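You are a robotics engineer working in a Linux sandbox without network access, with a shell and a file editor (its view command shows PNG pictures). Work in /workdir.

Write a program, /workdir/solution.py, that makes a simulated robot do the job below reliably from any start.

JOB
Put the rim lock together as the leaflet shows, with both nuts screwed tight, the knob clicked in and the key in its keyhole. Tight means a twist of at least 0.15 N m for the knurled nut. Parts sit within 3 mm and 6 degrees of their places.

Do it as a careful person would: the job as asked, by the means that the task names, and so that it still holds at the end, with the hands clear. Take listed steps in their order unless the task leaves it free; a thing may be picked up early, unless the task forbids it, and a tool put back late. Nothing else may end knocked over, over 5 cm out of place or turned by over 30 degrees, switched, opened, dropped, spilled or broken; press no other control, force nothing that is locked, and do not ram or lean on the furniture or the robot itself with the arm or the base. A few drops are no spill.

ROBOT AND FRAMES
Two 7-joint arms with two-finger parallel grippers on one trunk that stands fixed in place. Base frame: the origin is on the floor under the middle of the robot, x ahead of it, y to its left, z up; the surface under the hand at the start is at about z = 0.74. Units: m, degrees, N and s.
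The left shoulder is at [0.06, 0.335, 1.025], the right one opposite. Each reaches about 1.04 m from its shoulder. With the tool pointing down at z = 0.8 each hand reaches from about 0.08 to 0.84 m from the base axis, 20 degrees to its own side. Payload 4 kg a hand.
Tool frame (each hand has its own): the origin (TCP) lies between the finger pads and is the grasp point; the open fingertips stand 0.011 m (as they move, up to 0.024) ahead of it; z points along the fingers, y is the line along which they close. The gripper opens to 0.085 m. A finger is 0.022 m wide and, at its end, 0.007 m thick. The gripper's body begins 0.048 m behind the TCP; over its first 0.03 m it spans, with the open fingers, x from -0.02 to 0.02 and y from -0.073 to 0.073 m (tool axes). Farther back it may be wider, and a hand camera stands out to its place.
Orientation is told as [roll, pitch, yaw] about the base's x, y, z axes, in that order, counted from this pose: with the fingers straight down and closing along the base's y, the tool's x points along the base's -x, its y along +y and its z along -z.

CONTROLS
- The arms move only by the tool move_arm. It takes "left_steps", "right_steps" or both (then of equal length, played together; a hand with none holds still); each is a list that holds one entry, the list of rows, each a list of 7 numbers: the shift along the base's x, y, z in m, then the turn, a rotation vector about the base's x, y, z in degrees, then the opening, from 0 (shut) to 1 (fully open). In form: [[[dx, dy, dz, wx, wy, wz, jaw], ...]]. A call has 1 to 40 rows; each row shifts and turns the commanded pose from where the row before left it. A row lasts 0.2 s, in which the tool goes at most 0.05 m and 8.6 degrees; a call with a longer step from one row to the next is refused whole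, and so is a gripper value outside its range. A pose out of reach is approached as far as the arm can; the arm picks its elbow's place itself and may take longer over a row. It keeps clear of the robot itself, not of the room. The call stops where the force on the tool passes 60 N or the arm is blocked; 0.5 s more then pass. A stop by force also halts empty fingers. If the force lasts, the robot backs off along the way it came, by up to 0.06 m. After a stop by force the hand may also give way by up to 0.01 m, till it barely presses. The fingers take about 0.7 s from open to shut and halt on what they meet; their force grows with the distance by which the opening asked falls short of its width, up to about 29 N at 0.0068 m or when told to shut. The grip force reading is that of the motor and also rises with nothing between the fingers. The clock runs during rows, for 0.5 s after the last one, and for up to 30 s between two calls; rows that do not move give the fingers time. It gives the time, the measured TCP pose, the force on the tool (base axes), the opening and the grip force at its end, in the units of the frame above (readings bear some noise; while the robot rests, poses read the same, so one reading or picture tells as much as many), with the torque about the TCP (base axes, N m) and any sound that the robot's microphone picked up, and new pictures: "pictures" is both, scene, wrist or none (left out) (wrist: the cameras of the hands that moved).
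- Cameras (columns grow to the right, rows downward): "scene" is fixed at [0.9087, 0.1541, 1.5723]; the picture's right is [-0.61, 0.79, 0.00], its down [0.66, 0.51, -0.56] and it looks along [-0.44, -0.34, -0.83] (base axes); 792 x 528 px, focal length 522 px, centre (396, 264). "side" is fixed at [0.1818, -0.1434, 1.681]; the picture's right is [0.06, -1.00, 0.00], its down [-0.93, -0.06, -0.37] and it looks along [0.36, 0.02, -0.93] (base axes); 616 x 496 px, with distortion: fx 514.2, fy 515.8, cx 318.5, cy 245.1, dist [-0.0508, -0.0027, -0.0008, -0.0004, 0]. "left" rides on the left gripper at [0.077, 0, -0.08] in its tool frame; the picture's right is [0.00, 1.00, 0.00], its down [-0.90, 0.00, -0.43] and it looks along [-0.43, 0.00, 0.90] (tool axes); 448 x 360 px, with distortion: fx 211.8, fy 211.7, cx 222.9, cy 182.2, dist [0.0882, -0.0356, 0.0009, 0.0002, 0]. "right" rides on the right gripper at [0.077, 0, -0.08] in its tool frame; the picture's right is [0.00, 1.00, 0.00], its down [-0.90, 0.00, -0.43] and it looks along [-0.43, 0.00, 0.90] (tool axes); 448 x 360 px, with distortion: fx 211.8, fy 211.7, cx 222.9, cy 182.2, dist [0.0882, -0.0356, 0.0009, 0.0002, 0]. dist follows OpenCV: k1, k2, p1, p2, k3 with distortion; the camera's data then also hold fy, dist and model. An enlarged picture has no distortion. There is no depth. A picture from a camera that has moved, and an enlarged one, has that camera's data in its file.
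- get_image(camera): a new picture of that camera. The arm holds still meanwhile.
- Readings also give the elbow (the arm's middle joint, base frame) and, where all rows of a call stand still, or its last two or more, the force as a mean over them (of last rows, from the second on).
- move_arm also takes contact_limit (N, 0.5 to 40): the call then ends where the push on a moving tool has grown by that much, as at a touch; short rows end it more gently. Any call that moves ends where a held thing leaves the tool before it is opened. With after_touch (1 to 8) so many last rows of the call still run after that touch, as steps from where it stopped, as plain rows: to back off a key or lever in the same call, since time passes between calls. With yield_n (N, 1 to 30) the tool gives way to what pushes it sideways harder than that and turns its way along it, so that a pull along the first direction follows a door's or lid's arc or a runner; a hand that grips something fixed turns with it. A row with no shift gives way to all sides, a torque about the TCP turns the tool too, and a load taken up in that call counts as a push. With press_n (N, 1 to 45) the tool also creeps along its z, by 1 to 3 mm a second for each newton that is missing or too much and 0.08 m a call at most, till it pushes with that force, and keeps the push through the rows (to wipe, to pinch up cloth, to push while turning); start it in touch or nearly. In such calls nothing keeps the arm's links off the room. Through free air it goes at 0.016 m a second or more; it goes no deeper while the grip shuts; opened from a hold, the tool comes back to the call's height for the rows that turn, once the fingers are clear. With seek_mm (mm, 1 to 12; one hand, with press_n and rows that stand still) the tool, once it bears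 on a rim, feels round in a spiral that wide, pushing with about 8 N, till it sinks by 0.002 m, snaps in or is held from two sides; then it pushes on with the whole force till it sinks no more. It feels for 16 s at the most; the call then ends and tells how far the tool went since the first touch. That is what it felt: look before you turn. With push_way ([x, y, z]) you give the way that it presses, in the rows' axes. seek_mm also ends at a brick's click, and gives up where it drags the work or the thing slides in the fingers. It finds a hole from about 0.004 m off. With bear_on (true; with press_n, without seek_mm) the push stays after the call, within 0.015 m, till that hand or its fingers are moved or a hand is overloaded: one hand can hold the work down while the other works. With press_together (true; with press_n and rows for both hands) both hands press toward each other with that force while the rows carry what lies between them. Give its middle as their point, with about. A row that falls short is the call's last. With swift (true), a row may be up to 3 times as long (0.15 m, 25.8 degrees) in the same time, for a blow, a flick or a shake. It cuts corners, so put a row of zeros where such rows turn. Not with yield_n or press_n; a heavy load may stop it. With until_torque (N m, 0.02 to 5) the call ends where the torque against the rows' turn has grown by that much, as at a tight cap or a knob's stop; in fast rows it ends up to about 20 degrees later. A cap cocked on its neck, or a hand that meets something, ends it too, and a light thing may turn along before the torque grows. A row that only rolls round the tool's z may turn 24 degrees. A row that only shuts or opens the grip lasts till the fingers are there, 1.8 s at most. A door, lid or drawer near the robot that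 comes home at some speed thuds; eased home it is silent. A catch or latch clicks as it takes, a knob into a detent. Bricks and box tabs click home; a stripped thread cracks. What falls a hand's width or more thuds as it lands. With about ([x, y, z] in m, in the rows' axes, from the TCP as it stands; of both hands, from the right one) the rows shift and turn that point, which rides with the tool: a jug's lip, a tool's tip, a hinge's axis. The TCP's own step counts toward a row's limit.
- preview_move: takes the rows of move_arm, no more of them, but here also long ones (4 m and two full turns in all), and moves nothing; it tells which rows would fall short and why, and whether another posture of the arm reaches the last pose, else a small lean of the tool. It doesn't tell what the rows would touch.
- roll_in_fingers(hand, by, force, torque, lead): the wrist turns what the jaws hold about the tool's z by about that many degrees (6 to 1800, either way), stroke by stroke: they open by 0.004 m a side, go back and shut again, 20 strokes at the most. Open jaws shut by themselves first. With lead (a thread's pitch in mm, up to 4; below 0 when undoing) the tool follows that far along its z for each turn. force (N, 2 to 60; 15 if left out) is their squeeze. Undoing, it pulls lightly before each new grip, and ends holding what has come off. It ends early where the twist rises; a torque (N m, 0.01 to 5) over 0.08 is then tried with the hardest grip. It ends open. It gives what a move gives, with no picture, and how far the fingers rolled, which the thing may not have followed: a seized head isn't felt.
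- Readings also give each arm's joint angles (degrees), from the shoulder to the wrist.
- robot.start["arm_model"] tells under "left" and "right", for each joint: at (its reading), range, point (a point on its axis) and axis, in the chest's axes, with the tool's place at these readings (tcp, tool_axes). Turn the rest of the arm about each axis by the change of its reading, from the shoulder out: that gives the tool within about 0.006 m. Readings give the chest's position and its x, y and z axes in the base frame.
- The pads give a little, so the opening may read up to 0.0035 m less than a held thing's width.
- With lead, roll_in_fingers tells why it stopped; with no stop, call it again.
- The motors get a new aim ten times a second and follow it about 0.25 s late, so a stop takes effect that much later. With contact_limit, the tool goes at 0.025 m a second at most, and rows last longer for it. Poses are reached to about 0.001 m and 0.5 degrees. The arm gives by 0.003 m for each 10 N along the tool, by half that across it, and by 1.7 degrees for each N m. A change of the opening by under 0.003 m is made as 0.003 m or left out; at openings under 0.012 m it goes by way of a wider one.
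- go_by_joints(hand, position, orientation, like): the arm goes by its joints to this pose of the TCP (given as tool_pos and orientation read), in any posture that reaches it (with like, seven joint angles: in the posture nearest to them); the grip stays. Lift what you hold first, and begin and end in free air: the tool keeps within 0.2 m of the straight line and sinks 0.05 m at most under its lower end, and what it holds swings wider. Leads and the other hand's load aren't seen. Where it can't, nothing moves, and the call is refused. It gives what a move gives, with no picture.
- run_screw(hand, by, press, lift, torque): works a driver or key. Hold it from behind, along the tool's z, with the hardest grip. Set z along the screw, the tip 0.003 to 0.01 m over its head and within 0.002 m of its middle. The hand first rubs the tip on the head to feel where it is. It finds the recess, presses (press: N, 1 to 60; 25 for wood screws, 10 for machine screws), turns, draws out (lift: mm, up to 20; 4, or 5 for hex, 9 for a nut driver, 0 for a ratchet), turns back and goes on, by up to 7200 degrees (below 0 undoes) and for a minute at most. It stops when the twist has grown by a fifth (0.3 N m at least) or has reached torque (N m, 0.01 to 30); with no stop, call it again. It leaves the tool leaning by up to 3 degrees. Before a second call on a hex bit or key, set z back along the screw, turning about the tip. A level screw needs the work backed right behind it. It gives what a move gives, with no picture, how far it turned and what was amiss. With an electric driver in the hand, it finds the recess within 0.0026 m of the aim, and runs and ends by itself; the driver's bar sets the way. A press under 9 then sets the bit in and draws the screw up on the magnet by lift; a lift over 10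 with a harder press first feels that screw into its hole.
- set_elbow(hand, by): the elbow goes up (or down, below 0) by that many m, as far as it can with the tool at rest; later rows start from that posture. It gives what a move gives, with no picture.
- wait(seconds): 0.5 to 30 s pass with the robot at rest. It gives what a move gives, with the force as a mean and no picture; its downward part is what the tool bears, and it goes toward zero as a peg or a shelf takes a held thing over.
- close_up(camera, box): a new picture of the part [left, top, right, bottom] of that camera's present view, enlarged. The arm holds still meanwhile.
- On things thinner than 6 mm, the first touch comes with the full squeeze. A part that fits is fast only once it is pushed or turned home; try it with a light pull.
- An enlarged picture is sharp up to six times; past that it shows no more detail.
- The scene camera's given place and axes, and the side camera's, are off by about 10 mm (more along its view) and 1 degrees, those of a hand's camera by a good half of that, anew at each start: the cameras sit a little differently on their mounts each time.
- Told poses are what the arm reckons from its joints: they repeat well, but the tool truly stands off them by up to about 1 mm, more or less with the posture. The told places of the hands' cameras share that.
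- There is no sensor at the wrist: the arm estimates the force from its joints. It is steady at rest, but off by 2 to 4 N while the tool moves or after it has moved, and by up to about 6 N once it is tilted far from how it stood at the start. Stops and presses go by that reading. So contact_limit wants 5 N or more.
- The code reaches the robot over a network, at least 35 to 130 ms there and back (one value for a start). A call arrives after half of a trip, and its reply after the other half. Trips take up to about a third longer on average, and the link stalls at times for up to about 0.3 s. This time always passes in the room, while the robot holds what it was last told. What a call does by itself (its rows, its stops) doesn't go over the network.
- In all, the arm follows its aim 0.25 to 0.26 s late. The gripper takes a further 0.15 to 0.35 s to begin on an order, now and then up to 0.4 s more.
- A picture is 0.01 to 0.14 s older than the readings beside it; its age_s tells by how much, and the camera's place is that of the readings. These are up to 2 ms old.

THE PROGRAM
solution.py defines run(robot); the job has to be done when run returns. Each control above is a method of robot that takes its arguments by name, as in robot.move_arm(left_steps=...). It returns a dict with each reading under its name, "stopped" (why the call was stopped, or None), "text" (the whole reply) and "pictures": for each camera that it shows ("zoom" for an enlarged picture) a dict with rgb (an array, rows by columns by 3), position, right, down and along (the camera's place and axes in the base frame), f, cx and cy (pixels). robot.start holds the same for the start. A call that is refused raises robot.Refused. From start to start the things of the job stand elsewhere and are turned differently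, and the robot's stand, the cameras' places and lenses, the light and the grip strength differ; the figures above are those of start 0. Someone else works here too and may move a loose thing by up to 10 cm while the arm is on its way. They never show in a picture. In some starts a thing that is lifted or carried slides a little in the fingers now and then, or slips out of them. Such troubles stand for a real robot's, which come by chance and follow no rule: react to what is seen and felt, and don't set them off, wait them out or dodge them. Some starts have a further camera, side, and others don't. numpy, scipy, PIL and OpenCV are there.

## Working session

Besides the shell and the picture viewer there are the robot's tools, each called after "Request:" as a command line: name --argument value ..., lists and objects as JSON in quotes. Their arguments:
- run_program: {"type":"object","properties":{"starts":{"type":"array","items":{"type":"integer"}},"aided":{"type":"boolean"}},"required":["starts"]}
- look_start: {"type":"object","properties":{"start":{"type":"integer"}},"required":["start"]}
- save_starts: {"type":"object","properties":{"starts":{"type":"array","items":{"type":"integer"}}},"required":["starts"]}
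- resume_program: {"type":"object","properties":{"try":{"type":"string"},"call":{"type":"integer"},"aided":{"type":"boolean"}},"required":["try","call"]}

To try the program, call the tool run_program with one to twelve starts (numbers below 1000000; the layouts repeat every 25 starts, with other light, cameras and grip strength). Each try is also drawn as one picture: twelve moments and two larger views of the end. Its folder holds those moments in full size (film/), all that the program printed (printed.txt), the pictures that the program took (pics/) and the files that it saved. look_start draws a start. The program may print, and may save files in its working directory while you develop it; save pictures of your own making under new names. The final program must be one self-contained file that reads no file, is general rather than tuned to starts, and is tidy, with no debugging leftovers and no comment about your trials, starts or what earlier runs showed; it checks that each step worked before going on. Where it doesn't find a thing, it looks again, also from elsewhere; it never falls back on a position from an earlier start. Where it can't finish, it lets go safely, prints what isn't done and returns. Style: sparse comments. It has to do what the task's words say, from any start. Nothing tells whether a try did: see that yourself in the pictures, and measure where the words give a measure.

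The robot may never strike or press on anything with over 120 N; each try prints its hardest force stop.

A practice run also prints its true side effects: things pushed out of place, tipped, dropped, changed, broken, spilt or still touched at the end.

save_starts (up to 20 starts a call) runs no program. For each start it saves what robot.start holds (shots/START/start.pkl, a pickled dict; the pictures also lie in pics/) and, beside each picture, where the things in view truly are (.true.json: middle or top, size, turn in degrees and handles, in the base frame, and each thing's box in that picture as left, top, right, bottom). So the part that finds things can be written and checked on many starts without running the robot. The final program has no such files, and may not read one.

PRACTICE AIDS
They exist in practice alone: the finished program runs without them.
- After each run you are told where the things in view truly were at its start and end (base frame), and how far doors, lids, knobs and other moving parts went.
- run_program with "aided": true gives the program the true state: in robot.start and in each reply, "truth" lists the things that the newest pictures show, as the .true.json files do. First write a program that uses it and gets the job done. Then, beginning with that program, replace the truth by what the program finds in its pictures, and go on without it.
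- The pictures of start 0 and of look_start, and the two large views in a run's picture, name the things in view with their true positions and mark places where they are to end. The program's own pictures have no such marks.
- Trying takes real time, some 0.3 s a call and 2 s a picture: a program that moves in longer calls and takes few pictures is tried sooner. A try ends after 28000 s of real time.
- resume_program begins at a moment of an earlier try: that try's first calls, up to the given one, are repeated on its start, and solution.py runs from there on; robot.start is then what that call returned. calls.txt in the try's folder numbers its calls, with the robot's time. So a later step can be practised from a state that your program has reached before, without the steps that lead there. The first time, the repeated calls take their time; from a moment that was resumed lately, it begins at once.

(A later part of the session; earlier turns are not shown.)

```bash
cd /workdir && cat final && ./final && wc -l solution.py && grep -n -i "dev\b\|DEV\|pickle\|open(" solution.py | head; diff -r src src_v8 && echo same
```

```text
#!/bin/bash
cd /workdir; cat src/[a-y]_*.py | grep -v '  # dev$' > solution.py; python3 -m py_compile solution.py && wc -l solution.py
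awk 'length>120{print FILENAME":"NR": "length}' solution.py
python3 tmp/unused.py
2168 solution.py
undefined set()
2168 solution.py
861:    def open(self, width):
1702:        arm.open(0)
1718:        arm.open(plan.opening)
1736:        arm.open(0)
1757:        arm.open(opening)
1861:        giver.open(first.width + 8)
1984:        arm.open(0)
same
```

Request:
run_program --starts '[20,21,22,23,24]'

```text
start 20: the program ran to its end; ended at 1325 s after 709 calls; force stops 0; side effects: none; picture: runs/037_start20/film.png
truly, at the start (base frame, m): latch bolt middle [0.328, -0.155, 0.747], turned -91.0 degrees; latch spring middle [0.588, 0.266, 0.745], turned -157.0 degrees; follower middle [0.682, 0.141, 0.75], turned 117.0 degrees; dead bolt middle [0.388, -0.067, 0.747], turned 58.0 degrees; brass lever middle [0.519, 0.201, 0.759], turned -90.0 degrees; blued lever middle [0.557, 0.201, 0.759], turned -90.0 degrees; lock cover middle [0.397, 0.187, 0.747], turned -72.0 degrees; door key middle [0.583, -0.183, 0.784], turned -90.0 degrees; knurled nut middle [0.629, -0.156, 0.748], turned 177.0 degrees; knurled nut middle [0.699, -0.024, 0.746], turned -32.0 degrees; door knob middle [0.427, -0.172, 0.755], turned -142.0 degrees; door board middle [0.512, 0.37, 0.781], turned -90.0 degrees; door board middle [0.552, 0.37, 0.781], turned -90.0 degrees; oak peg middle [0.42, 0.333, 0.767], turned -90.0 degrees; door board middle [0.592, 0.37, 0.781], turned -90.0 degrees; oak peg middle [0.42, 0.371, 0.767], turned -90.0 degrees
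truly, at the end (base frame, m): latch bolt middle [0.582, -0.014, 0.762], turned -90.0 degrees; latch spring middle [0.584, 0.066, 0.76], turned -90.0 degrees; follower middle [0.564, 0.035, 0.762], turned -88.0 degrees; dead bolt middle [0.533, -0.022, 0.762], turned -90.0 degrees; brass lever middle [0.534, -0.004, 0.762], turned -90.0 degrees; blued lever middle [0.534, -0.004, 0.766], turned -90.0 degrees; lock cover middle [0.557, 0.01, 0.783], turned -90.0 degrees; door key middle [0.557, -0.005, 0.788], turned -90.0 degrees; knurled nut middle [0.559, -0.048, 0.784], turned 149.0 degrees; knurled nut middle [0.523, 0.068, 0.784], turned -52.0 degrees; door knob middle [0.559, 0.034, 0.796], turned -88.0 degrees; door stile middle [0.377, 0.69, 0.76], turned -90.0 degrees; oak peg middle [0.42, 0.409, 0.767], turned -90.0 degrees; door stile middle [0.437, 0.69, 0.76], turned -90.0 degrees; oak peg middle [0.42, 0.371, 0.767], turned -90.0 degrees; setting plate middle [0.494, -0.65, 0.761], turned -90.0 degrees
Trying again: the latch spring is not where it was.
The lock is assembled.

start 21: the program ran to its end; ended at 1267 s after 703 calls; force stops 0; side effects: none; picture: runs/037_start21/film.png
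truly, at the start (base frame, m): latch bolt middle [0.456, -0.162, 0.747], turned -46.0 degrees; latch spring middle [0.721, -0.178, 0.745], turned 141.0 degrees; follower middle [0.522, 0.1, 0.75], turned 151.0 degrees; dead bolt middle [0.429, -0.339, 0.747], turned 130.0 degrees; brass lever middle [0.569, 0.051, 0.759], turned -90.0 degrees; blued lever middle [0.607, 0.051, 0.759], turned -90.0 degrees; lock cover middle [0.435, -0.009, 0.747], turned -12.0 degrees; door key middle [0.633, -0.333, 0.784], turned -90.0 degrees; knurled nut middle [0.574, -0.374, 0.746], turned -27.0 degrees; knurled nut middle [0.496, -0.288, 0.746], turned 174.0 degrees; door knob middle [0.716, -0.316, 0.755], turned 93.0 degrees; oak peg middle [0.47, 0.183, 0.767], turned -90.0 degrees; oak peg middle [0.47, 0.221, 0.767], turned -90.0 degrees; door board middle [0.562, 0.22, 0.781], turned -90.0 degrees; oak peg middle [0.47, 0.259, 0.767], turned -90.0 degrees; door board middle [0.602, 0.22, 0.781], turned -90.0 degrees
truly, at the end (base frame, m): latch bolt middle [0.632, -0.163, 0.762], turned -91.0 degrees; latch spring middle [0.634, -0.084, 0.76], turned 90.0 degrees; follower middle [0.614, -0.116, 0.762], turned -88.0 degrees; dead bolt middle [0.583, -0.173, 0.762], turned -90.0 degrees; brass lever middle [0.583, -0.154, 0.762], turned -90.0 degrees; blued lever middle [0.583, -0.153, 0.766], turned -90.0 degrees; lock cover middle [0.607, -0.14, 0.783], turned -90.0 degrees; door key middle [0.607, -0.156, 0.788], turned -89.0 degrees; knurled nut middle [0.609, -0.198, 0.784], turned -55.0 degrees; knurled nut middle [0.573, -0.082, 0.784], turned 159.0 degrees; door knob middle [0.609, -0.116, 0.796], turned 92.0 degrees; door stile middle [0.427, 0.54,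 0.76], turned -90.0 degrees; door stile middle [0.487, 0.54, 0.76], turned -90.0 degrees; oak peg middle [0.47, 0.259, 0.767], turned -90.0 degrees
Trying again: the follower slipped out of the fingers.
The lock is assembled.

start 22: the program ran to its end; ended at 1403 s after 794 calls; force stops 0; side effects: none; picture: runs/037_start22/film.png
truly, at the start (base frame, m): latch bolt middle [0.512, -0.159, 0.747], turned -28.0 degrees; latch spring middle [0.726, -0.091, 0.75], turned -178.0 degrees; follower middle [0.501, 0.027, 0.75], turned 69.0 degrees; dead bolt middle [0.48, -0.047, 0.747], turned -4.0 degrees; brass lever middle [0.62, 0.25, 0.759], turned -90.0 degrees; blued lever middle [0.658, 0.25, 0.759], turned -90.0 degrees; lock cover middle [0.511, 0.178, 0.747], turned 90.0 degrees; door key middle [0.683, -0.134, 0.784], turned -90.0 degrees; knurled nut middle [0.414, -0.125, 0.746], turned 97.0 degrees; knurled nut middle [0.55, 0.04, 0.746], turned 162.0 degrees; door knob middle [0.663, 0.176, 0.761], turned 85.0 degrees; oak peg middle [0.52, 0.383, 0.767], turned -90.0 degrees; oak peg middle [0.52, 0.421, 0.767], turned -90.0 degrees; oak peg middle [0.52, 0.459, 0.767], turned -90.0 degrees; door board middle [0.612, 0.42, 0.781], turned -90.0 degrees; door board middle [0.652, 0.42, 0.781], turned -90.0 degrees
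truly, at the end (base frame, m): latch bolt middle [0.682, 0.036, 0.762], turned -90.0 degrees; latch spring middle [0.684, 0.116, 0.76], turned 90.0 degrees; follower middle [0.664, 0.084, 0.762], turned -91.0 degrees; dead bolt middle [0.633, 0.027, 0.762], turned -90.0 degrees; brass lever middle [0.634, 0.046, 0.762], turned -90.0 degrees; blued lever middle [0.633, 0.046, 0.766], turned -90.0 degrees; lock cover middle [0.657, 0.06, 0.783], turned -90.0 degrees; door key middle [0.655, 0.044, 0.788], turned -90.0 degrees; knurled nut middle [0.623, 0.118, 0.784], turned 75.0 degrees; knurled nut middle [0.659, 0.002, 0.784], turned 145.0 degrees; door knob middle [0.659, 0.084, 0.796], turned -91.0 degrees; oak peg middle [0.52, 0.459, 0.767], turned -90.0 degrees; oak peg middle [0.52, 0.421, 0.767], turned -90.0 degrees; door stile middle [0.477, 0.74, 0.76], turned -90.0 degrees; oak peg middle [0.52, 0.383, 0.767], turned -90.0 degrees; setting plate middle [0.594, -0.6, 0.761], turned -90.0 degrees
Trying again: the latch bolt slipped out of the fingers.
Trying again: the dead bolt slipped out of the fingers.
Trying again: the dead bolt slipped out of the fingers.
The lock is assembled.

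start 23: the program ran to its end; ended at 1764 s after 973 calls; force stops 0; side effects: none; picture: runs/037_start23/film.png
truly, at the start (base frame, m): latch bolt middle [0.505, -0.208, 0.747], turned -102.0 degrees; latch spring middle [0.538, -0.142, 0.745], turned 162.0 degrees; follower middle [0.554, 0.001, 0.75], turned -79.0 degrees; dead bolt middle [0.469, -0.107, 0.747], turned -10.0 degrees; brass lever middle [0.619, 0.151, 0.759], turned -90.0 degrees; blued lever middle [0.657, 0.151, 0.759], turned -90.0 degrees; lock cover middle [0.494, 0.184, 0.747], turned 128.0 degrees; door key middle [0.683, -0.233, 0.784], turned -90.0 degrees; knurled nut middle [0.46, 0.022, 0.746], turned -64.0 degrees; knurled nut middle [0.813, -0.266, 0.746], turned 160.0 degrees; door knob middle [0.554, -0.101, 0.755], turned -161.0 degrees; oak peg middle [0.52, 0.283, 0.767], turned -90.0 degrees; oak peg middle [0.52, 0.321, 0.767], turned -90.0 degrees; door board middle [0.612, 0.32, 0.781], turned -90.0 degrees; door board middle [0.652, 0.32, 0.781], turned -90.0 degrees; oak peg middle [0.52, 0.359, 0.767], turned -90.0 degrees
truly, at the end (base frame, m): latch bolt middle [0.683, -0.065, 0.762], turned -90.0 degrees; latch spring middle [0.683, 0.016, 0.76], turned -90.0 degrees; follower middle [0.664, -0.016, 0.762], turned -91.0 degrees; dead bolt middle [0.633, -0.072, 0.762], turned -90.0 degrees; brass lever middle [0.634, -0.054, 0.762], turned -90.0 degrees; blued lever middle [0.634, -0.053, 0.766], turned -90.0 degrees; lock cover middle [0.657, -0.039, 0.783], turned -90.0 degrees; door key middle [0.656, -0.055, 0.788], turned -91.0 degrees; knurled nut middle [0.623, 0.018, 0.784], turned -69.0 degrees; knurled nut middle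 [0.659, -0.098, 0.784], turned 175.0 degrees; door knob middle [0.659, -0.016, 0.796], turned 88.0 degrees; door stile middle [0.477, 0.64, 0.76], turned -90.0 degrees; door stile middle [0.537, 0.64, 0.76], turned -90.0 degrees; oak peg middle [0.52, 0.359, 0.767], turned -90.0 degrees; oak peg middle [0.52, 0.321, 0.767], turned -90.0 degrees; setting plate middle [0.594, -0.7, 0.761], turned -90.0 degrees
Trying again: the fingers met something on the way to the latch spring.
Trying again: the latch spring is not where it was.
Trying again: the lock cover does not go in.
Trying again: the knurled nut slipped out of the fingers.
Trying again: the knurled nut slipped out of the fingers.
The lock is assembled.

start 24: the program ran to its end; ended at 1302 s after 706 calls; force stops 0; side effects: none; picture: runs/037_start24/film.png
truly, at the start (base frame, m): latch bolt middle [0.436, 0.028, 0.747], turned 166.0 degrees; latch spring middle [0.624, 0.314, 0.745], turned -7.0 degrees; follower middle [0.505, -0.082, 0.75], turned 174.0 degrees; dead bolt middle [0.461, -0.142, 0.747], turned -22.0 degrees; brass lever middle [0.569, 0.251, 0.759], turned -90.0 degrees; blued lever middle [0.607, 0.251, 0.759], turned -90.0 degrees; lock cover middle [0.449, 0.144, 0.747], turned 9.0 degrees; door key middle [0.633, -0.133, 0.784], turned -90.0 degrees; knurled nut middle [0.737, -0.122, 0.746], turned -17.0 degrees; knurled nut middle [0.745, 0.043, 0.746], turned -83.0 degrees; door knob middle [0.731, -0.044, 0.755], turned 16.0 degrees; oak peg middle [0.47, 0.383, 0.767], turned -90.0 degrees; door board middle [0.562, 0.42, 0.781], turned -90.0 degrees; oak peg middle [0.47, 0.421, 0.767], turned -90.0 degrees; door board middle [0.602, 0.42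, 0.781], turned -90.0 degrees; door board middle [0.642, 0.42, 0.781], turned -90.0 degrees
truly, at the end (base frame, m): latch bolt middle [0.632, 0.036, 0.762], turned -90.0 degrees; latch spring middle [0.634, 0.115, 0.76], turned -90.0 degrees; follower middle [0.614, 0.084, 0.762], turned -88.0 degrees; dead bolt middle [0.583, 0.027, 0.762], turned -90.0 degrees; brass lever middle [0.583, 0.047, 0.762], turned -90.0 degrees; blued lever middle [0.583, 0.047, 0.766], turned -90.0 degrees; lock cover middle [0.607, 0.06, 0.783], turned -90.0 degrees; door key middle [0.607, 0.043, 0.788], turned -90.0 degrees; knurled nut middle [0.609, 0.002, 0.784], turned -42.0 degrees; knurled nut middle [0.573, 0.118, 0.784], turned -92.0 degrees; door knob middle [0.609, 0.084, 0.796], turned -88.0 degrees; oak peg middle [0.47, 0.459, 0.767], turned -90.0 degrees; oak peg middle [0.47, 0.421, 0.767], turned -90.0 degrees; oak peg middle [0.47, 0.383, 0.767], turned -90.0 degrees; door stile middle [0.427, 0.74, 0.76], turned -90.0 degrees; setting plate middle [0.544, -0.6, 0.761], turned -90.0 degrees
The lock is assembled.
```

View /workdir/runs/037_start23/film.png

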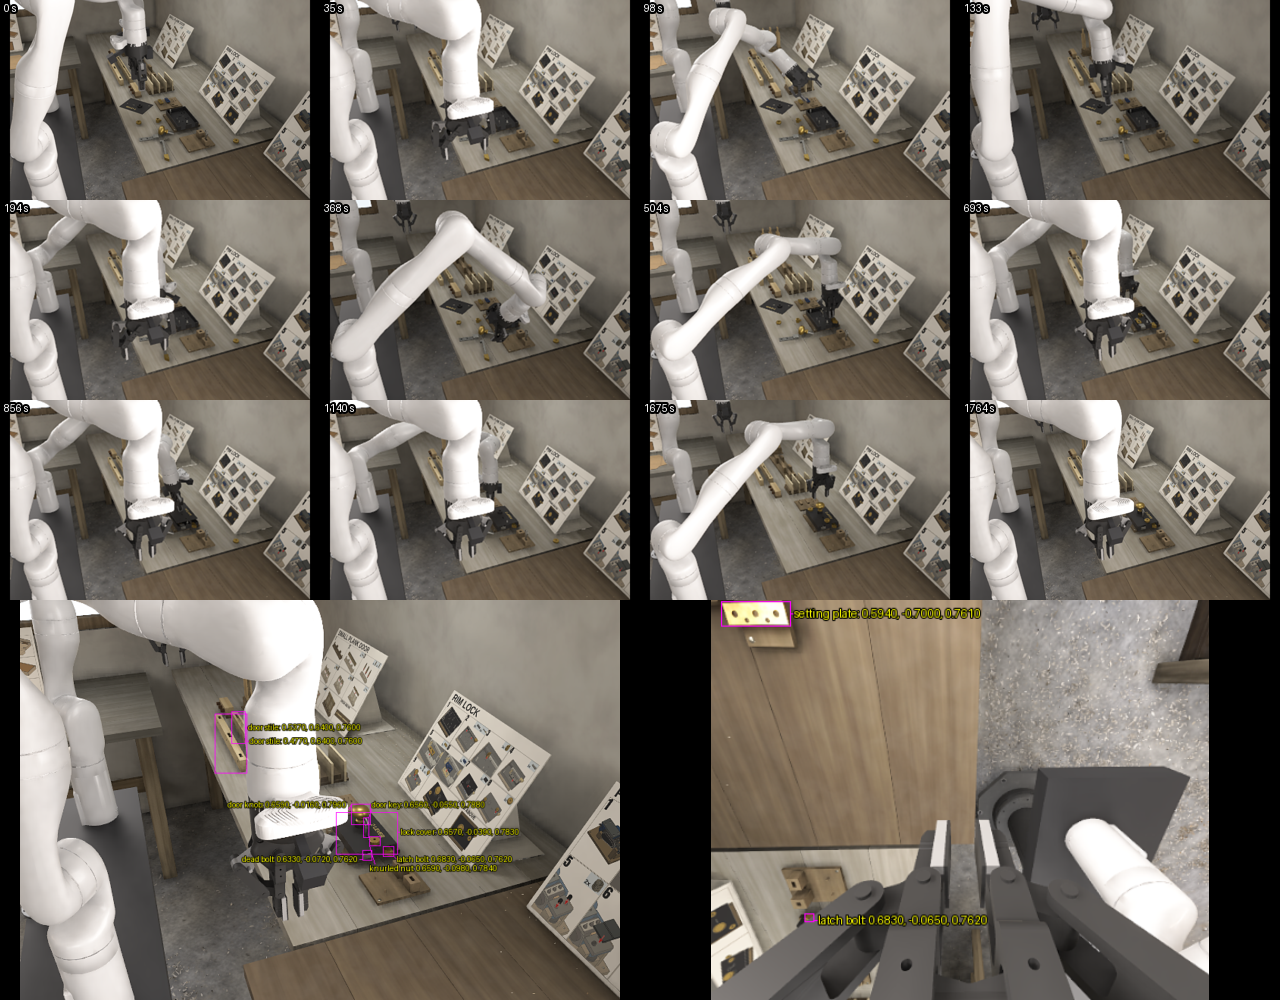

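```bash
cd /workdir && ls runs/037_start23 && cat runs/037_start23/printed.txt && tail -5 runs/037_start23/calls.txt | cut -c1-300
```

```text
calls.txt
film
film.png
pics
printed.txt
solution.py
Trying again: the fingers met something on the way to the latch spring.
Trying again: the latch spring is not where it was.
Trying again: the lock cover does not go in.
Trying again: the knurled nut slipped out of the fingers.
Trying again: the knurled nut slipped out of the fingers.
The lock is assembled.
969 1757.6 s go_by_joints
970 1758.7 s wait
971 1758.7 s close_up
972 1758.8 s close_up
973 1764.2 s go_by_joints
```

Request:
run_program --starts '[225,331,408,513,640,727,860]'

```text
start 225: the program ran to its end; ended at 1250 s after 630 calls; force stops 0; side effects: none; picture: runs/038_start225/film.png
truly, at the start (base frame, m): latch bolt middle [0.448, -0.353, 0.747], turned 67.0 degrees; latch spring middle [0.717, -0.184, 0.745], turned 94.0 degrees; follower middle [0.512, -0.215, 0.75], turned -131.0 degrees; dead bolt middle [0.42, -0.192, 0.747], turned -15.0 degrees; brass lever middle [0.569, 0.051, 0.759], turned -90.0 degrees; blued lever middle [0.607, 0.051, 0.759], turned -90.0 degrees; lock cover middle [0.429, 0.002, 0.747], turned -94.0 degrees; door key middle [0.633, -0.333, 0.784], turned -90.0 degrees; knurled nut middle [0.492, -0.121, 0.746], turned -84.0 degrees; knurled nut middle [0.731, -0.323, 0.746], turned 116.0 degrees; door knob middle [0.745, 0.007, 0.755], turned -20.0 degrees; oak peg middle [0.47, 0.183, 0.767], turned -90.0 degrees; oak peg middle [0.47, 0.221, 0.767], turned -90.0 degrees; door board middle [0.562, 0.22, 0.781], turned -90.0 degrees; oak peg middle [0.47, 0.259, 0.767], turned -90.0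 degrees; door board middle [0.602, 0.22, 0.781], turned -90.0 degrees
truly, at the end (base frame, m): latch bolt middle [0.632, -0.165, 0.762], turned -90.0 degrees; latch spring middle [0.635, -0.085, 0.76], turned 90.0 degrees; follower middle [0.614, -0.116, 0.762], turned -90.0 degrees; dead bolt middle [0.583, -0.172, 0.762], turned -90.0 degrees; brass lever middle [0.583, -0.154, 0.762], turned -90.0 degrees; blued lever middle [0.584, -0.153, 0.766], turned -90.0 degrees; lock cover middle [0.606, -0.14, 0.783], turned -90.0 degrees; door key middle [0.606, -0.156, 0.788], turned -90.0 degrees; knurled nut middle [0.609, -0.198, 0.784], turned -130.0 degrees; knurled nut middle [0.573, -0.082, 0.784], turned 110.0 degrees; door knob middle [0.609, -0.116, 0.796], turned 90.0 degrees; door stile middle [0.427, 0.54, 0.76], turned -90.0 degrees; door stile middle [0.487, 0.54, 0.76], turned -90.0 degrees; oak peg middle [0.47, 0.259, 0.767], turned -90.0 degrees
The lock is assembled.

start 331: the program ran to its end; ended at 1328 s after 711 calls; force stops 0; side effects: none; picture: runs/038_start331/film.png
truly, at the start (base frame, m): latch bolt middle [0.673, 0.037, 0.747], turned 91.0 degrees; latch spring middle [0.67, 0.308, 0.745], turned 104.0 degrees; follower middle [0.414, -0.052, 0.75], turned 78.0 degrees; dead bolt middle [0.388, 0.101, 0.747], turned 137.0 degrees; brass lever middle [0.519, 0.251, 0.759], turned -90.0 degrees; blued lever middle [0.557, 0.251, 0.759], turned -90.0 degrees; lock cover middle [0.402, 0.26, 0.747], turned -112.0 degrees; door key middle [0.583, -0.133, 0.784], turned -90.0 degrees; knurled nut middle [0.664, 0.165, 0.746], turned 41.0 degrees; knurled nut middle [0.386, -0.097, 0.746], turned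 -123.0 degrees; door knob middle [0.674, -0.152, 0.755], turned 96.0 degrees; oak peg middle [0.42, 0.383, 0.767], turned -90.0 degrees; door board middle [0.512, 0.42, 0.781], turned -90.0 degrees; door board middle [0.552, 0.42, 0.781], turned -90.0 degrees; oak peg middle [0.42, 0.421, 0.767], turned -90.0 degrees; door board middle [0.592, 0.42, 0.781], turned -90.0 degrees
truly, at the end (base frame, m): latch bolt middle [0.582, 0.036, 0.762], turned -90.0 degrees; latch spring middle [0.584, 0.115, 0.76], turned 90.0 degrees; follower middle [0.564, 0.084, 0.762], turned -89.0 degrees; dead bolt middle [0.533, 0.027, 0.762], turned -90.0 degrees; brass lever middle [0.534, 0.046, 0.762], turned -90.0 degrees; blued lever middle [0.533, 0.046, 0.766], turned -90.0 degrees; lock cover middle [0.557, 0.06, 0.783], turned -90.0 degrees; door key middle [0.556, 0.044, 0.788], turned -89.0 degrees; knurled nut middle [0.559, 0.002, 0.784], turned -52.0 degrees; knurled nut middle [0.523, 0.118, 0.784], turned -122.0 degrees; door knob middle [0.559, 0.084, 0.796], turned 91.0 degrees; oak peg middle [0.42, 0.459, 0.767], turned -90.0 degrees; oak peg middle [0.42, 0.421, 0.767], turned -90.0 degrees; setting plate middle [0.494, -0.6, 0.761], turned -90.0 degrees; oak peg middle [0.42, 0.383, 0.767], turned -90.0 degrees; drum clamp plate middle [0.494, -0.652, 0.762], turned -90.0 degrees
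The lock is assembled.

start 408: the program ran to its end; ended at 1394 s after 766 calls; force stops 0; side effects: none; picture: runs/038_start408/film.png
truly, at the start (base frame, m): latch bolt middle [0.568, -0.367, 0.747], turned -179.0 degrees; latch spring middle [0.583, -0.06, 0.745], turned 70.0 degrees; follower middle [0.529, -0.055, 0.75], turned -13.0 degrees; dead bolt middle [0.585, -0.131, 0.747], turned -151.0 degrees; brass lever middle [0.669, 0.051, 0.759], turned -90.0 degrees; blued lever middle [0.707, 0.051, 0.759], turned -90.0 degrees; lock cover middle [0.545, 0.065, 0.747], turned -47.0 degrees; door key middle [0.733, -0.333, 0.784], turned -90.0 degrees; knurled nut middle [0.598, -0.307, 0.746], turned 148.0 degrees; knurled nut middle [0.808, -0.236, 0.746], turned -28.0 degrees; door knob middle [0.844, 0.003, 0.755], turned -29.0 degrees; oak peg middle [0.57, 0.183, 0.767], turned -90.0 degrees; oak peg middle [0.57, 0.221, 0.767], turned -90.0 degrees; oak peg middle [0.57, 0.259, 0.767], turned -90.0 degrees; door board middle [0.662, 0.22, 0.781], turned -90.0 degrees; door board middle [0.702, 0.22, 0.781], turned -90.0 degrees
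truly, at the end (base frame, m): latch bolt middle [0.733, -0.164, 0.762], turned -90.0 degrees; latch spring middle [0.733, -0.085, 0.76], turned 90.0 degrees; follower middle [0.714, -0.116, 0.762], turned -89.0 degrees; dead bolt middle [0.683, -0.173, 0.762], turned -90.0 degrees; brass lever middle [0.684, -0.153, 0.762], turned -90.0 degrees; blued lever middle [0.684, -0.153, 0.766], turned -90.0 degrees; lock cover middle [0.707, -0.139, 0.783], turned -90.0 degrees; door key middle [0.706, -0.155, 0.788], turned -89.0 degrees; knurled nut middle [0.709, -0.198, 0.784], turned 118.0 degrees; knurled nut middle [0.673, -0.082, 0.784], turned 23.0 degrees; door knob middle [0.709, -0.116, 0.796], turned 91.0 degrees; door stile middle [0.527, 0.54, 0.76], turned -90.0 degrees; door stile middle [0.587, 0.54, 0.76], turned -90.0 degrees
The lock is assembled.

start 513: the program ran to its end; ended at 1747 s after 898 calls; force stops 0; side effects: none; picture: runs/038_start513/film.png
truly, at the start (base frame, m): latch bolt middle [0.509, -0.061, 0.747], turned 89.0 degrees; latch spring middle [0.388, -0.013, 0.745], turned 88.0 degrees; follower middle [0.715, 0.062, 0.75], turned 62.0 degrees; dead bolt middle [0.487, -0.198, 0.747], turned 179.0 degrees; brass lever middle [0.569, 0.201, 0.759], turned -90.0 degrees; blued lever middle [0.607, 0.201, 0.759], turned -90.0 degrees; lock cover middle [0.447, 0.119, 0.747], turned 9.0 degrees; door key middle [0.633, -0.183, 0.784], turned -90.0 degrees; knurled nut middle [0.726, -0.157, 0.746], turned 171.0 degrees; knurled nut middle [0.444, -0.059, 0.746], turned -128.0 degrees; door knob middle [0.719, -0.079, 0.755], turned 176.0 degrees; oak peg middle [0.47, 0.333, 0.767], turned -90.0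 degrees; oak peg middle [0.47, 0.371, 0.767], turned -90.0 degrees; door board middle [0.562, 0.37, 0.781], turned -90.0 degrees; oak peg middle [0.47, 0.409, 0.767], turned -90.0 degrees; door board middle [0.602, 0.37, 0.781], turned -90.0 degrees
truly, at the end (base frame, m): latch bolt middle [0.632, -0.014, 0.762], turned -91.0 degrees; latch spring middle [0.634, 0.066, 0.76], turned 91.0 degrees; follower middle [0.614, 0.034, 0.762], turned -91.0 degrees; dead bolt middle [0.583, -0.023, 0.762], turned -90.0 degrees; brass lever middle [0.584, -0.003, 0.762], turned -90.0 degrees; blued lever middle [0.584, -0.004, 0.766], turned -91.0 degrees; lock cover middle [0.607, 0.01, 0.783], turned -90.0 degrees; door key middle [0.607, -0.006, 0.788], turned -90.0 degrees; knurled nut middle [0.609, -0.048, 0.784], turned 164.0 degrees; knurled nut middle [0.573, 0.068, 0.784], turned -3.0 degrees; door knob middle [0.609, 0.034, 0.796], turned -91.0 degrees; door stile middle [0.427, 0.69, 0.76], turned -90.0 degrees; oak peg middle [0.47, 0.409, 0.767], turned -90.0 degrees; door stile middle [0.487, 0.69, 0.76], turned -90.0 degrees; oak peg middle [0.47, 0.371, 0.767], turned -90.0 degrees; setting plate middle [0.544, -0.65, 0.761], turned -90.0 degrees
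Trying again: the follower slipped out of the fingers.
Trying again: the dead bolt is not where it was.
Trying again: the dead bolt slipped out of the fingers.
Trying again: the brass lever slipped out of the fingers.
Trying again: the knurled nut slipped out of the fingers.
The lock is assembled.

start 640: the program ran to its end; ended at 1827 s after 916 calls; force stops 0; side effects: none; picture: runs/038_start640/film.png
truly, at the start (base frame, m): latch bolt middle [0.459, -0.172, 0.747], turned -100.0 degrees; latch spring middle [0.377, 0.154, 0.745], turned -30.0 degrees; follower middle [0.566, 0.017, 0.748], turned -10.0 degrees; dead bolt middle [0.335, -0.183, 0.747], turned -102.0 degrees; brass lever middle [0.52, 0.1, 0.759], turned -90.0 degrees; blued lever middle [0.558, 0.1, 0.759], turned -90.0 degrees; lock cover middle [0.406, 0.012, 0.747], turned 121.0 degrees; door key middle [0.583, -0.284, 0.784], turned -90.0 degrees; knurled nut middle [0.622, 0.017, 0.746], turned 118.0 degrees; knurled nut middle [0.409, -0.265, 0.746], turned -1.0 degrees; door knob middle [0.691, -0.084, 0.776], turned -172.0 degrees; oak peg middle [0.42, 0.233, 0.767], turned -90.0 degrees; door board middle [0.512, 0.27, 0.781], turned -90.0 degrees; oak peg middle [0.42, 0.271, 0.767], turned -90.0 degrees; door board middle [0.552, 0.27, 0.781], turned -90.0 degrees; oak peg middle [0.42, 0.309, 0.767], turned -90.0 degrees
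truly, at the end (base frame, m): latch bolt middle [0.582, -0.115, 0.762], turned -90.0 degrees; latch spring middle [0.584, -0.035, 0.76], turned -90.0 degrees; follower middle [0.564, -0.066, 0.762], turned -91.0 degrees; dead bolt middle [0.533, -0.123, 0.762], turned -90.0 degrees; brass lever middle [0.533, -0.103, 0.762], turned -90.0 degrees; blued lever middle [0.533, -0.103, 0.766], turned -90.0 degrees; lock cover middle [0.557, -0.09, 0.783], turned -90.0 degrees; door key middle [0.557, -0.106, 0.788], turned -90.0 degrees; knurled nut middle [0.559, -0.148, 0.784], turned 93.0 degrees; knurled nut middle [0.523, -0.032, 0.784], turned -1.0 degrees; door knob middle [0.559, -0.066, 0.796], turned 89.0 degrees; door stile middle [0.377, 0.59, 0.76], turned -90.0 degrees; door stile middle [0.437, 0.59, 0.76], turned -90.0 degrees; oak peg middle [0.42, 0.309, 0.767], turned -90.0 degrees; setting plate middle [0.494, -0.75, 0.761], turned -90.0 degrees; oak peg middle [0.42, 0.271, 0.767], turned -90.0 degrees
Trying again: the blued lever slipped out of the fingers.
Trying again: the blued lever slipped out of the fingers.
Trying again: the blued lever slipped out of the fingers.
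Trying again: the lock cover slipped out of the fingers.
Trying again: the door knob slipped out of the fingers.
The lock is assembled.

start 727: the program ran to its end; ended at 1427 s after 754 calls; force stops 0; side effects: none; picture: runs/038_start727/film.png
truly, at the start (base frame, m): latch bolt middle [0.391, -0.195, 0.747], turned -26.0 degrees; latch spring middle [0.524, 0.005, 0.753], turned -169.0 degrees; follower middle [0.661, -0.185, 0.75], turned -144.0 degrees; dead bolt middle [0.399, -0.301, 0.747], turned -31.0 degrees; brass lever middle [0.519, 0.051, 0.759], turned -90.0 degrees; blued lever middle [0.557, 0.051, 0.759], turned -90.0 degrees; lock cover middle [0.401, 0.049, 0.747], turned 124.0 degrees; door key middle [0.583, -0.333, 0.784], turned -90.0 degrees; knurled nut middle [0.497, -0.232, 0.746], turned 135.0 degrees; knurled nut middle [0.657, -0.337, 0.746], turned 2.0 degrees; door knob middle [0.662, -0.079, 0.755], turned -131.0 degrees; door board middle [0.552, 0.22, 0.781], turned -90.0 degrees; door board middle [0.512, 0.22, 0.781], turned -90.0 degrees; door board middle [0.592, 0.22, 0.781], turned -90.0 degrees; door board middle [0.632, 0.22, 0.781], turned -90.0 degrees; oak peg middle [0.42, 0.183, 0.767], turned -90.0 degrees
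truly, at the end (base frame, m): latch bolt middle [0.582, -0.164, 0.762], turned -90.0 degrees; latch spring middle [0.584, -0.085, 0.76], turned -90.0 degrees; follower middle [0.564, -0.115, 0.762], turned -88.0 degrees; dead bolt middle [0.533, -0.172, 0.762], turned -90.0 degrees; brass lever middle [0.533, -0.153, 0.762], turned -90.0 degrees; blued lever middle [0.533, -0.154, 0.766], turned -90.0 degrees; lock cover middle [0.558, -0.14, 0.783], turned -90.0 degrees; door key middle [0.557, -0.156, 0.788], turned -89.0 degrees; knurled nut middle [0.559, -0.198, 0.784], turned 93.0 degrees; knurled nut middle [0.523, -0.082, 0.784], turned 15.0 degrees; door knob middle [0.559, -0.116, 0.796], turned -178.0 degrees; door stile middle [0.377, 0.54, 0.76], turned -90.0 degrees; door stile middle [0.437, 0.54, 0.76], turned -90.0 degrees; oak peg middle [0.42, 0.259, 0.767], turned -90.0 degrees; setting plate middle [0.494, -0.8, 0.761], turned -90.0 degrees
Trying again: the brass lever slipped out of the fingers.
Trying again: the blued lever slipped out of the fingers.
The lock is assembled.

start 860: the program ran to its end; ended at 1548 s after 778 calls; force stops 0; side effects: none; picture: runs/038_start860/film.png
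truly, at the start (base frame, m): latch bolt middle [0.753, -0.068, 0.747], turned 20.0 degrees; latch spring middle [0.751, 0.237, 0.745], turned 19.0 degrees; follower middle [0.788, 0.032, 0.75], turned 52.0 degrees; dead bolt middle [0.475, -0.089, 0.747], turned 156.0 degrees; brass lever middle [0.619, 0.201, 0.759], turned -90.0 degrees; blued lever middle [0.657, 0.201, 0.759], turned -90.0 degrees; lock cover middle [0.473, 0.158, 0.747], turned -92.0 degrees; door key middle [0.683, -0.183, 0.784], turned -90.0 degrees; knurled nut middle [0.517, -0.17, 0.746], turned -116.0 degrees; knurled nut middle [0.438, 0.0, 0.746], turned -6.0 degrees; door knob middle [0.713, 0.103, 0.755], turned 130.0 degrees; oak peg middle [0.52, 0.333, 0.767], turned -90.0 degrees; oak peg middle [0.52, 0.371, 0.767], turned -90.0 degrees; door board middle [0.612, 0.37, 0.781], turned -90.0 degrees; oak peg middle [0.52, 0.409, 0.767], turned -90.0 degrees; door board middle [0.652, 0.37, 0.781], turned -90.0 degrees
truly, at the end (base frame, m): latch bolt middle [0.682, -0.014, 0.762], turned -90.0 degrees; latch spring middle [0.685, 0.066, 0.76], turned -90.0 degrees; follower middle [0.664, 0.035, 0.762], turned -91.0 degrees; dead bolt middle [0.633, -0.023, 0.762], turned -90.0 degrees; brass lever middle [0.634, -0.004, 0.762], turned -90.0 degrees; blued lever middle [0.633, -0.004, 0.766], turned -90.0 degrees; lock cover middle [0.657, 0.011, 0.783], turned -90.0 degrees; door key middle [0.656, -0.005, 0.788], turned -90.0 degrees; knurled nut middle [0.659, -0.048, 0.784], turned -142.0 degrees; knurled nut middle [0.623, 0.068, 0.784], turned -19.0 degrees; door knob middle [0.659, 0.034, 0.796], turned 179.0 degrees; door stile middle [0.477, 0.69, 0.76], turned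 -90.0 degrees; oak peg middle [0.52, 0.409, 0.767], turned -90.0 degrees; oak peg middle [0.52, 0.371, 0.767], turned -90.0 degrees; door stile middle [0.537, 0.69, 0.76], turned -90.0 degrees; oak peg middle [0.52, 0.333, 0.767], turned -90.0 degrees
Trying again: the latch spring was not gripped.
Trying again: the latch spring slipped out of the fingers.
The lock is assembled.
```

```bash
cd /workdir && cmp solution.py runs/038_start860/solution.py && cmp solution.py runs/037_start20/solution.py && echo "same file" ; for d in runs/037_start2* runs/038_start*; do echo $d $(ls $d/pics | grep png | tail -2 | tr '\n' ' ') $(grep -c roll_in $d/calls.txt); done; grep -n "#" solution.py | cut -c1-170
```

```text
same file
runs/037_start20 756_zoom.png 757_zoom.png 6
runs/037_start21 750_zoom.png 751_zoom.png 6
runs/037_start22 843_zoom.png 844_zoom.png 6
runs/037_start23 998_zoom.png 999_zoom.png 6
runs/037_start24 753_zoom.png 754_zoom.png 6
runs/038_start225 677_zoom.png 678_zoom.png 6
runs/038_start331 756_zoom.png 759_zoom.png 6
runs/038_start408 815_zoom.png 816_zoom.png 6
runs/038_start513 947_zoom.png 948_zoom.png 6
runs/038_start640 973_zoom.png 974_zoom.png 6
runs/038_start727 805_zoom.png 806_zoom.png 6
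runs/038_start860 827_zoom.png 828_zoom.png 6
21:# Rigid motions, as 4 x 4 matrices.
78:# Shapes, in mm. A solid is a stack of rings; a model is a list of solids.
217:# The kit. In the case's frame x points to the bolts' openings, y to the latch's side, and z = 0 on the bench.
384:# Pictures, and fitting models to the edges in them.
465:        # How far a point's picture moves along its normal when the point moves.
596:# Finding things: outlines as seen from above are slid over the edges of several views.
714:# The arms.
897:# Keeping the hands off things.
953:# The parts, and the ways to take hold of them.
1020:                        # A slanted finger holds the part near its lower corner.
1100:# Looking at the bench.
1425:                # It may have been taken for one of the others.
1437:# Choosing an arm and a grip.
1491:    # The camera has to see past the part to its underside.
1630:# Moving parts.
1632:# How far a held part may be off: if held firmly, if it has slid a little, and if it has slid far.
1924:# The job.
```

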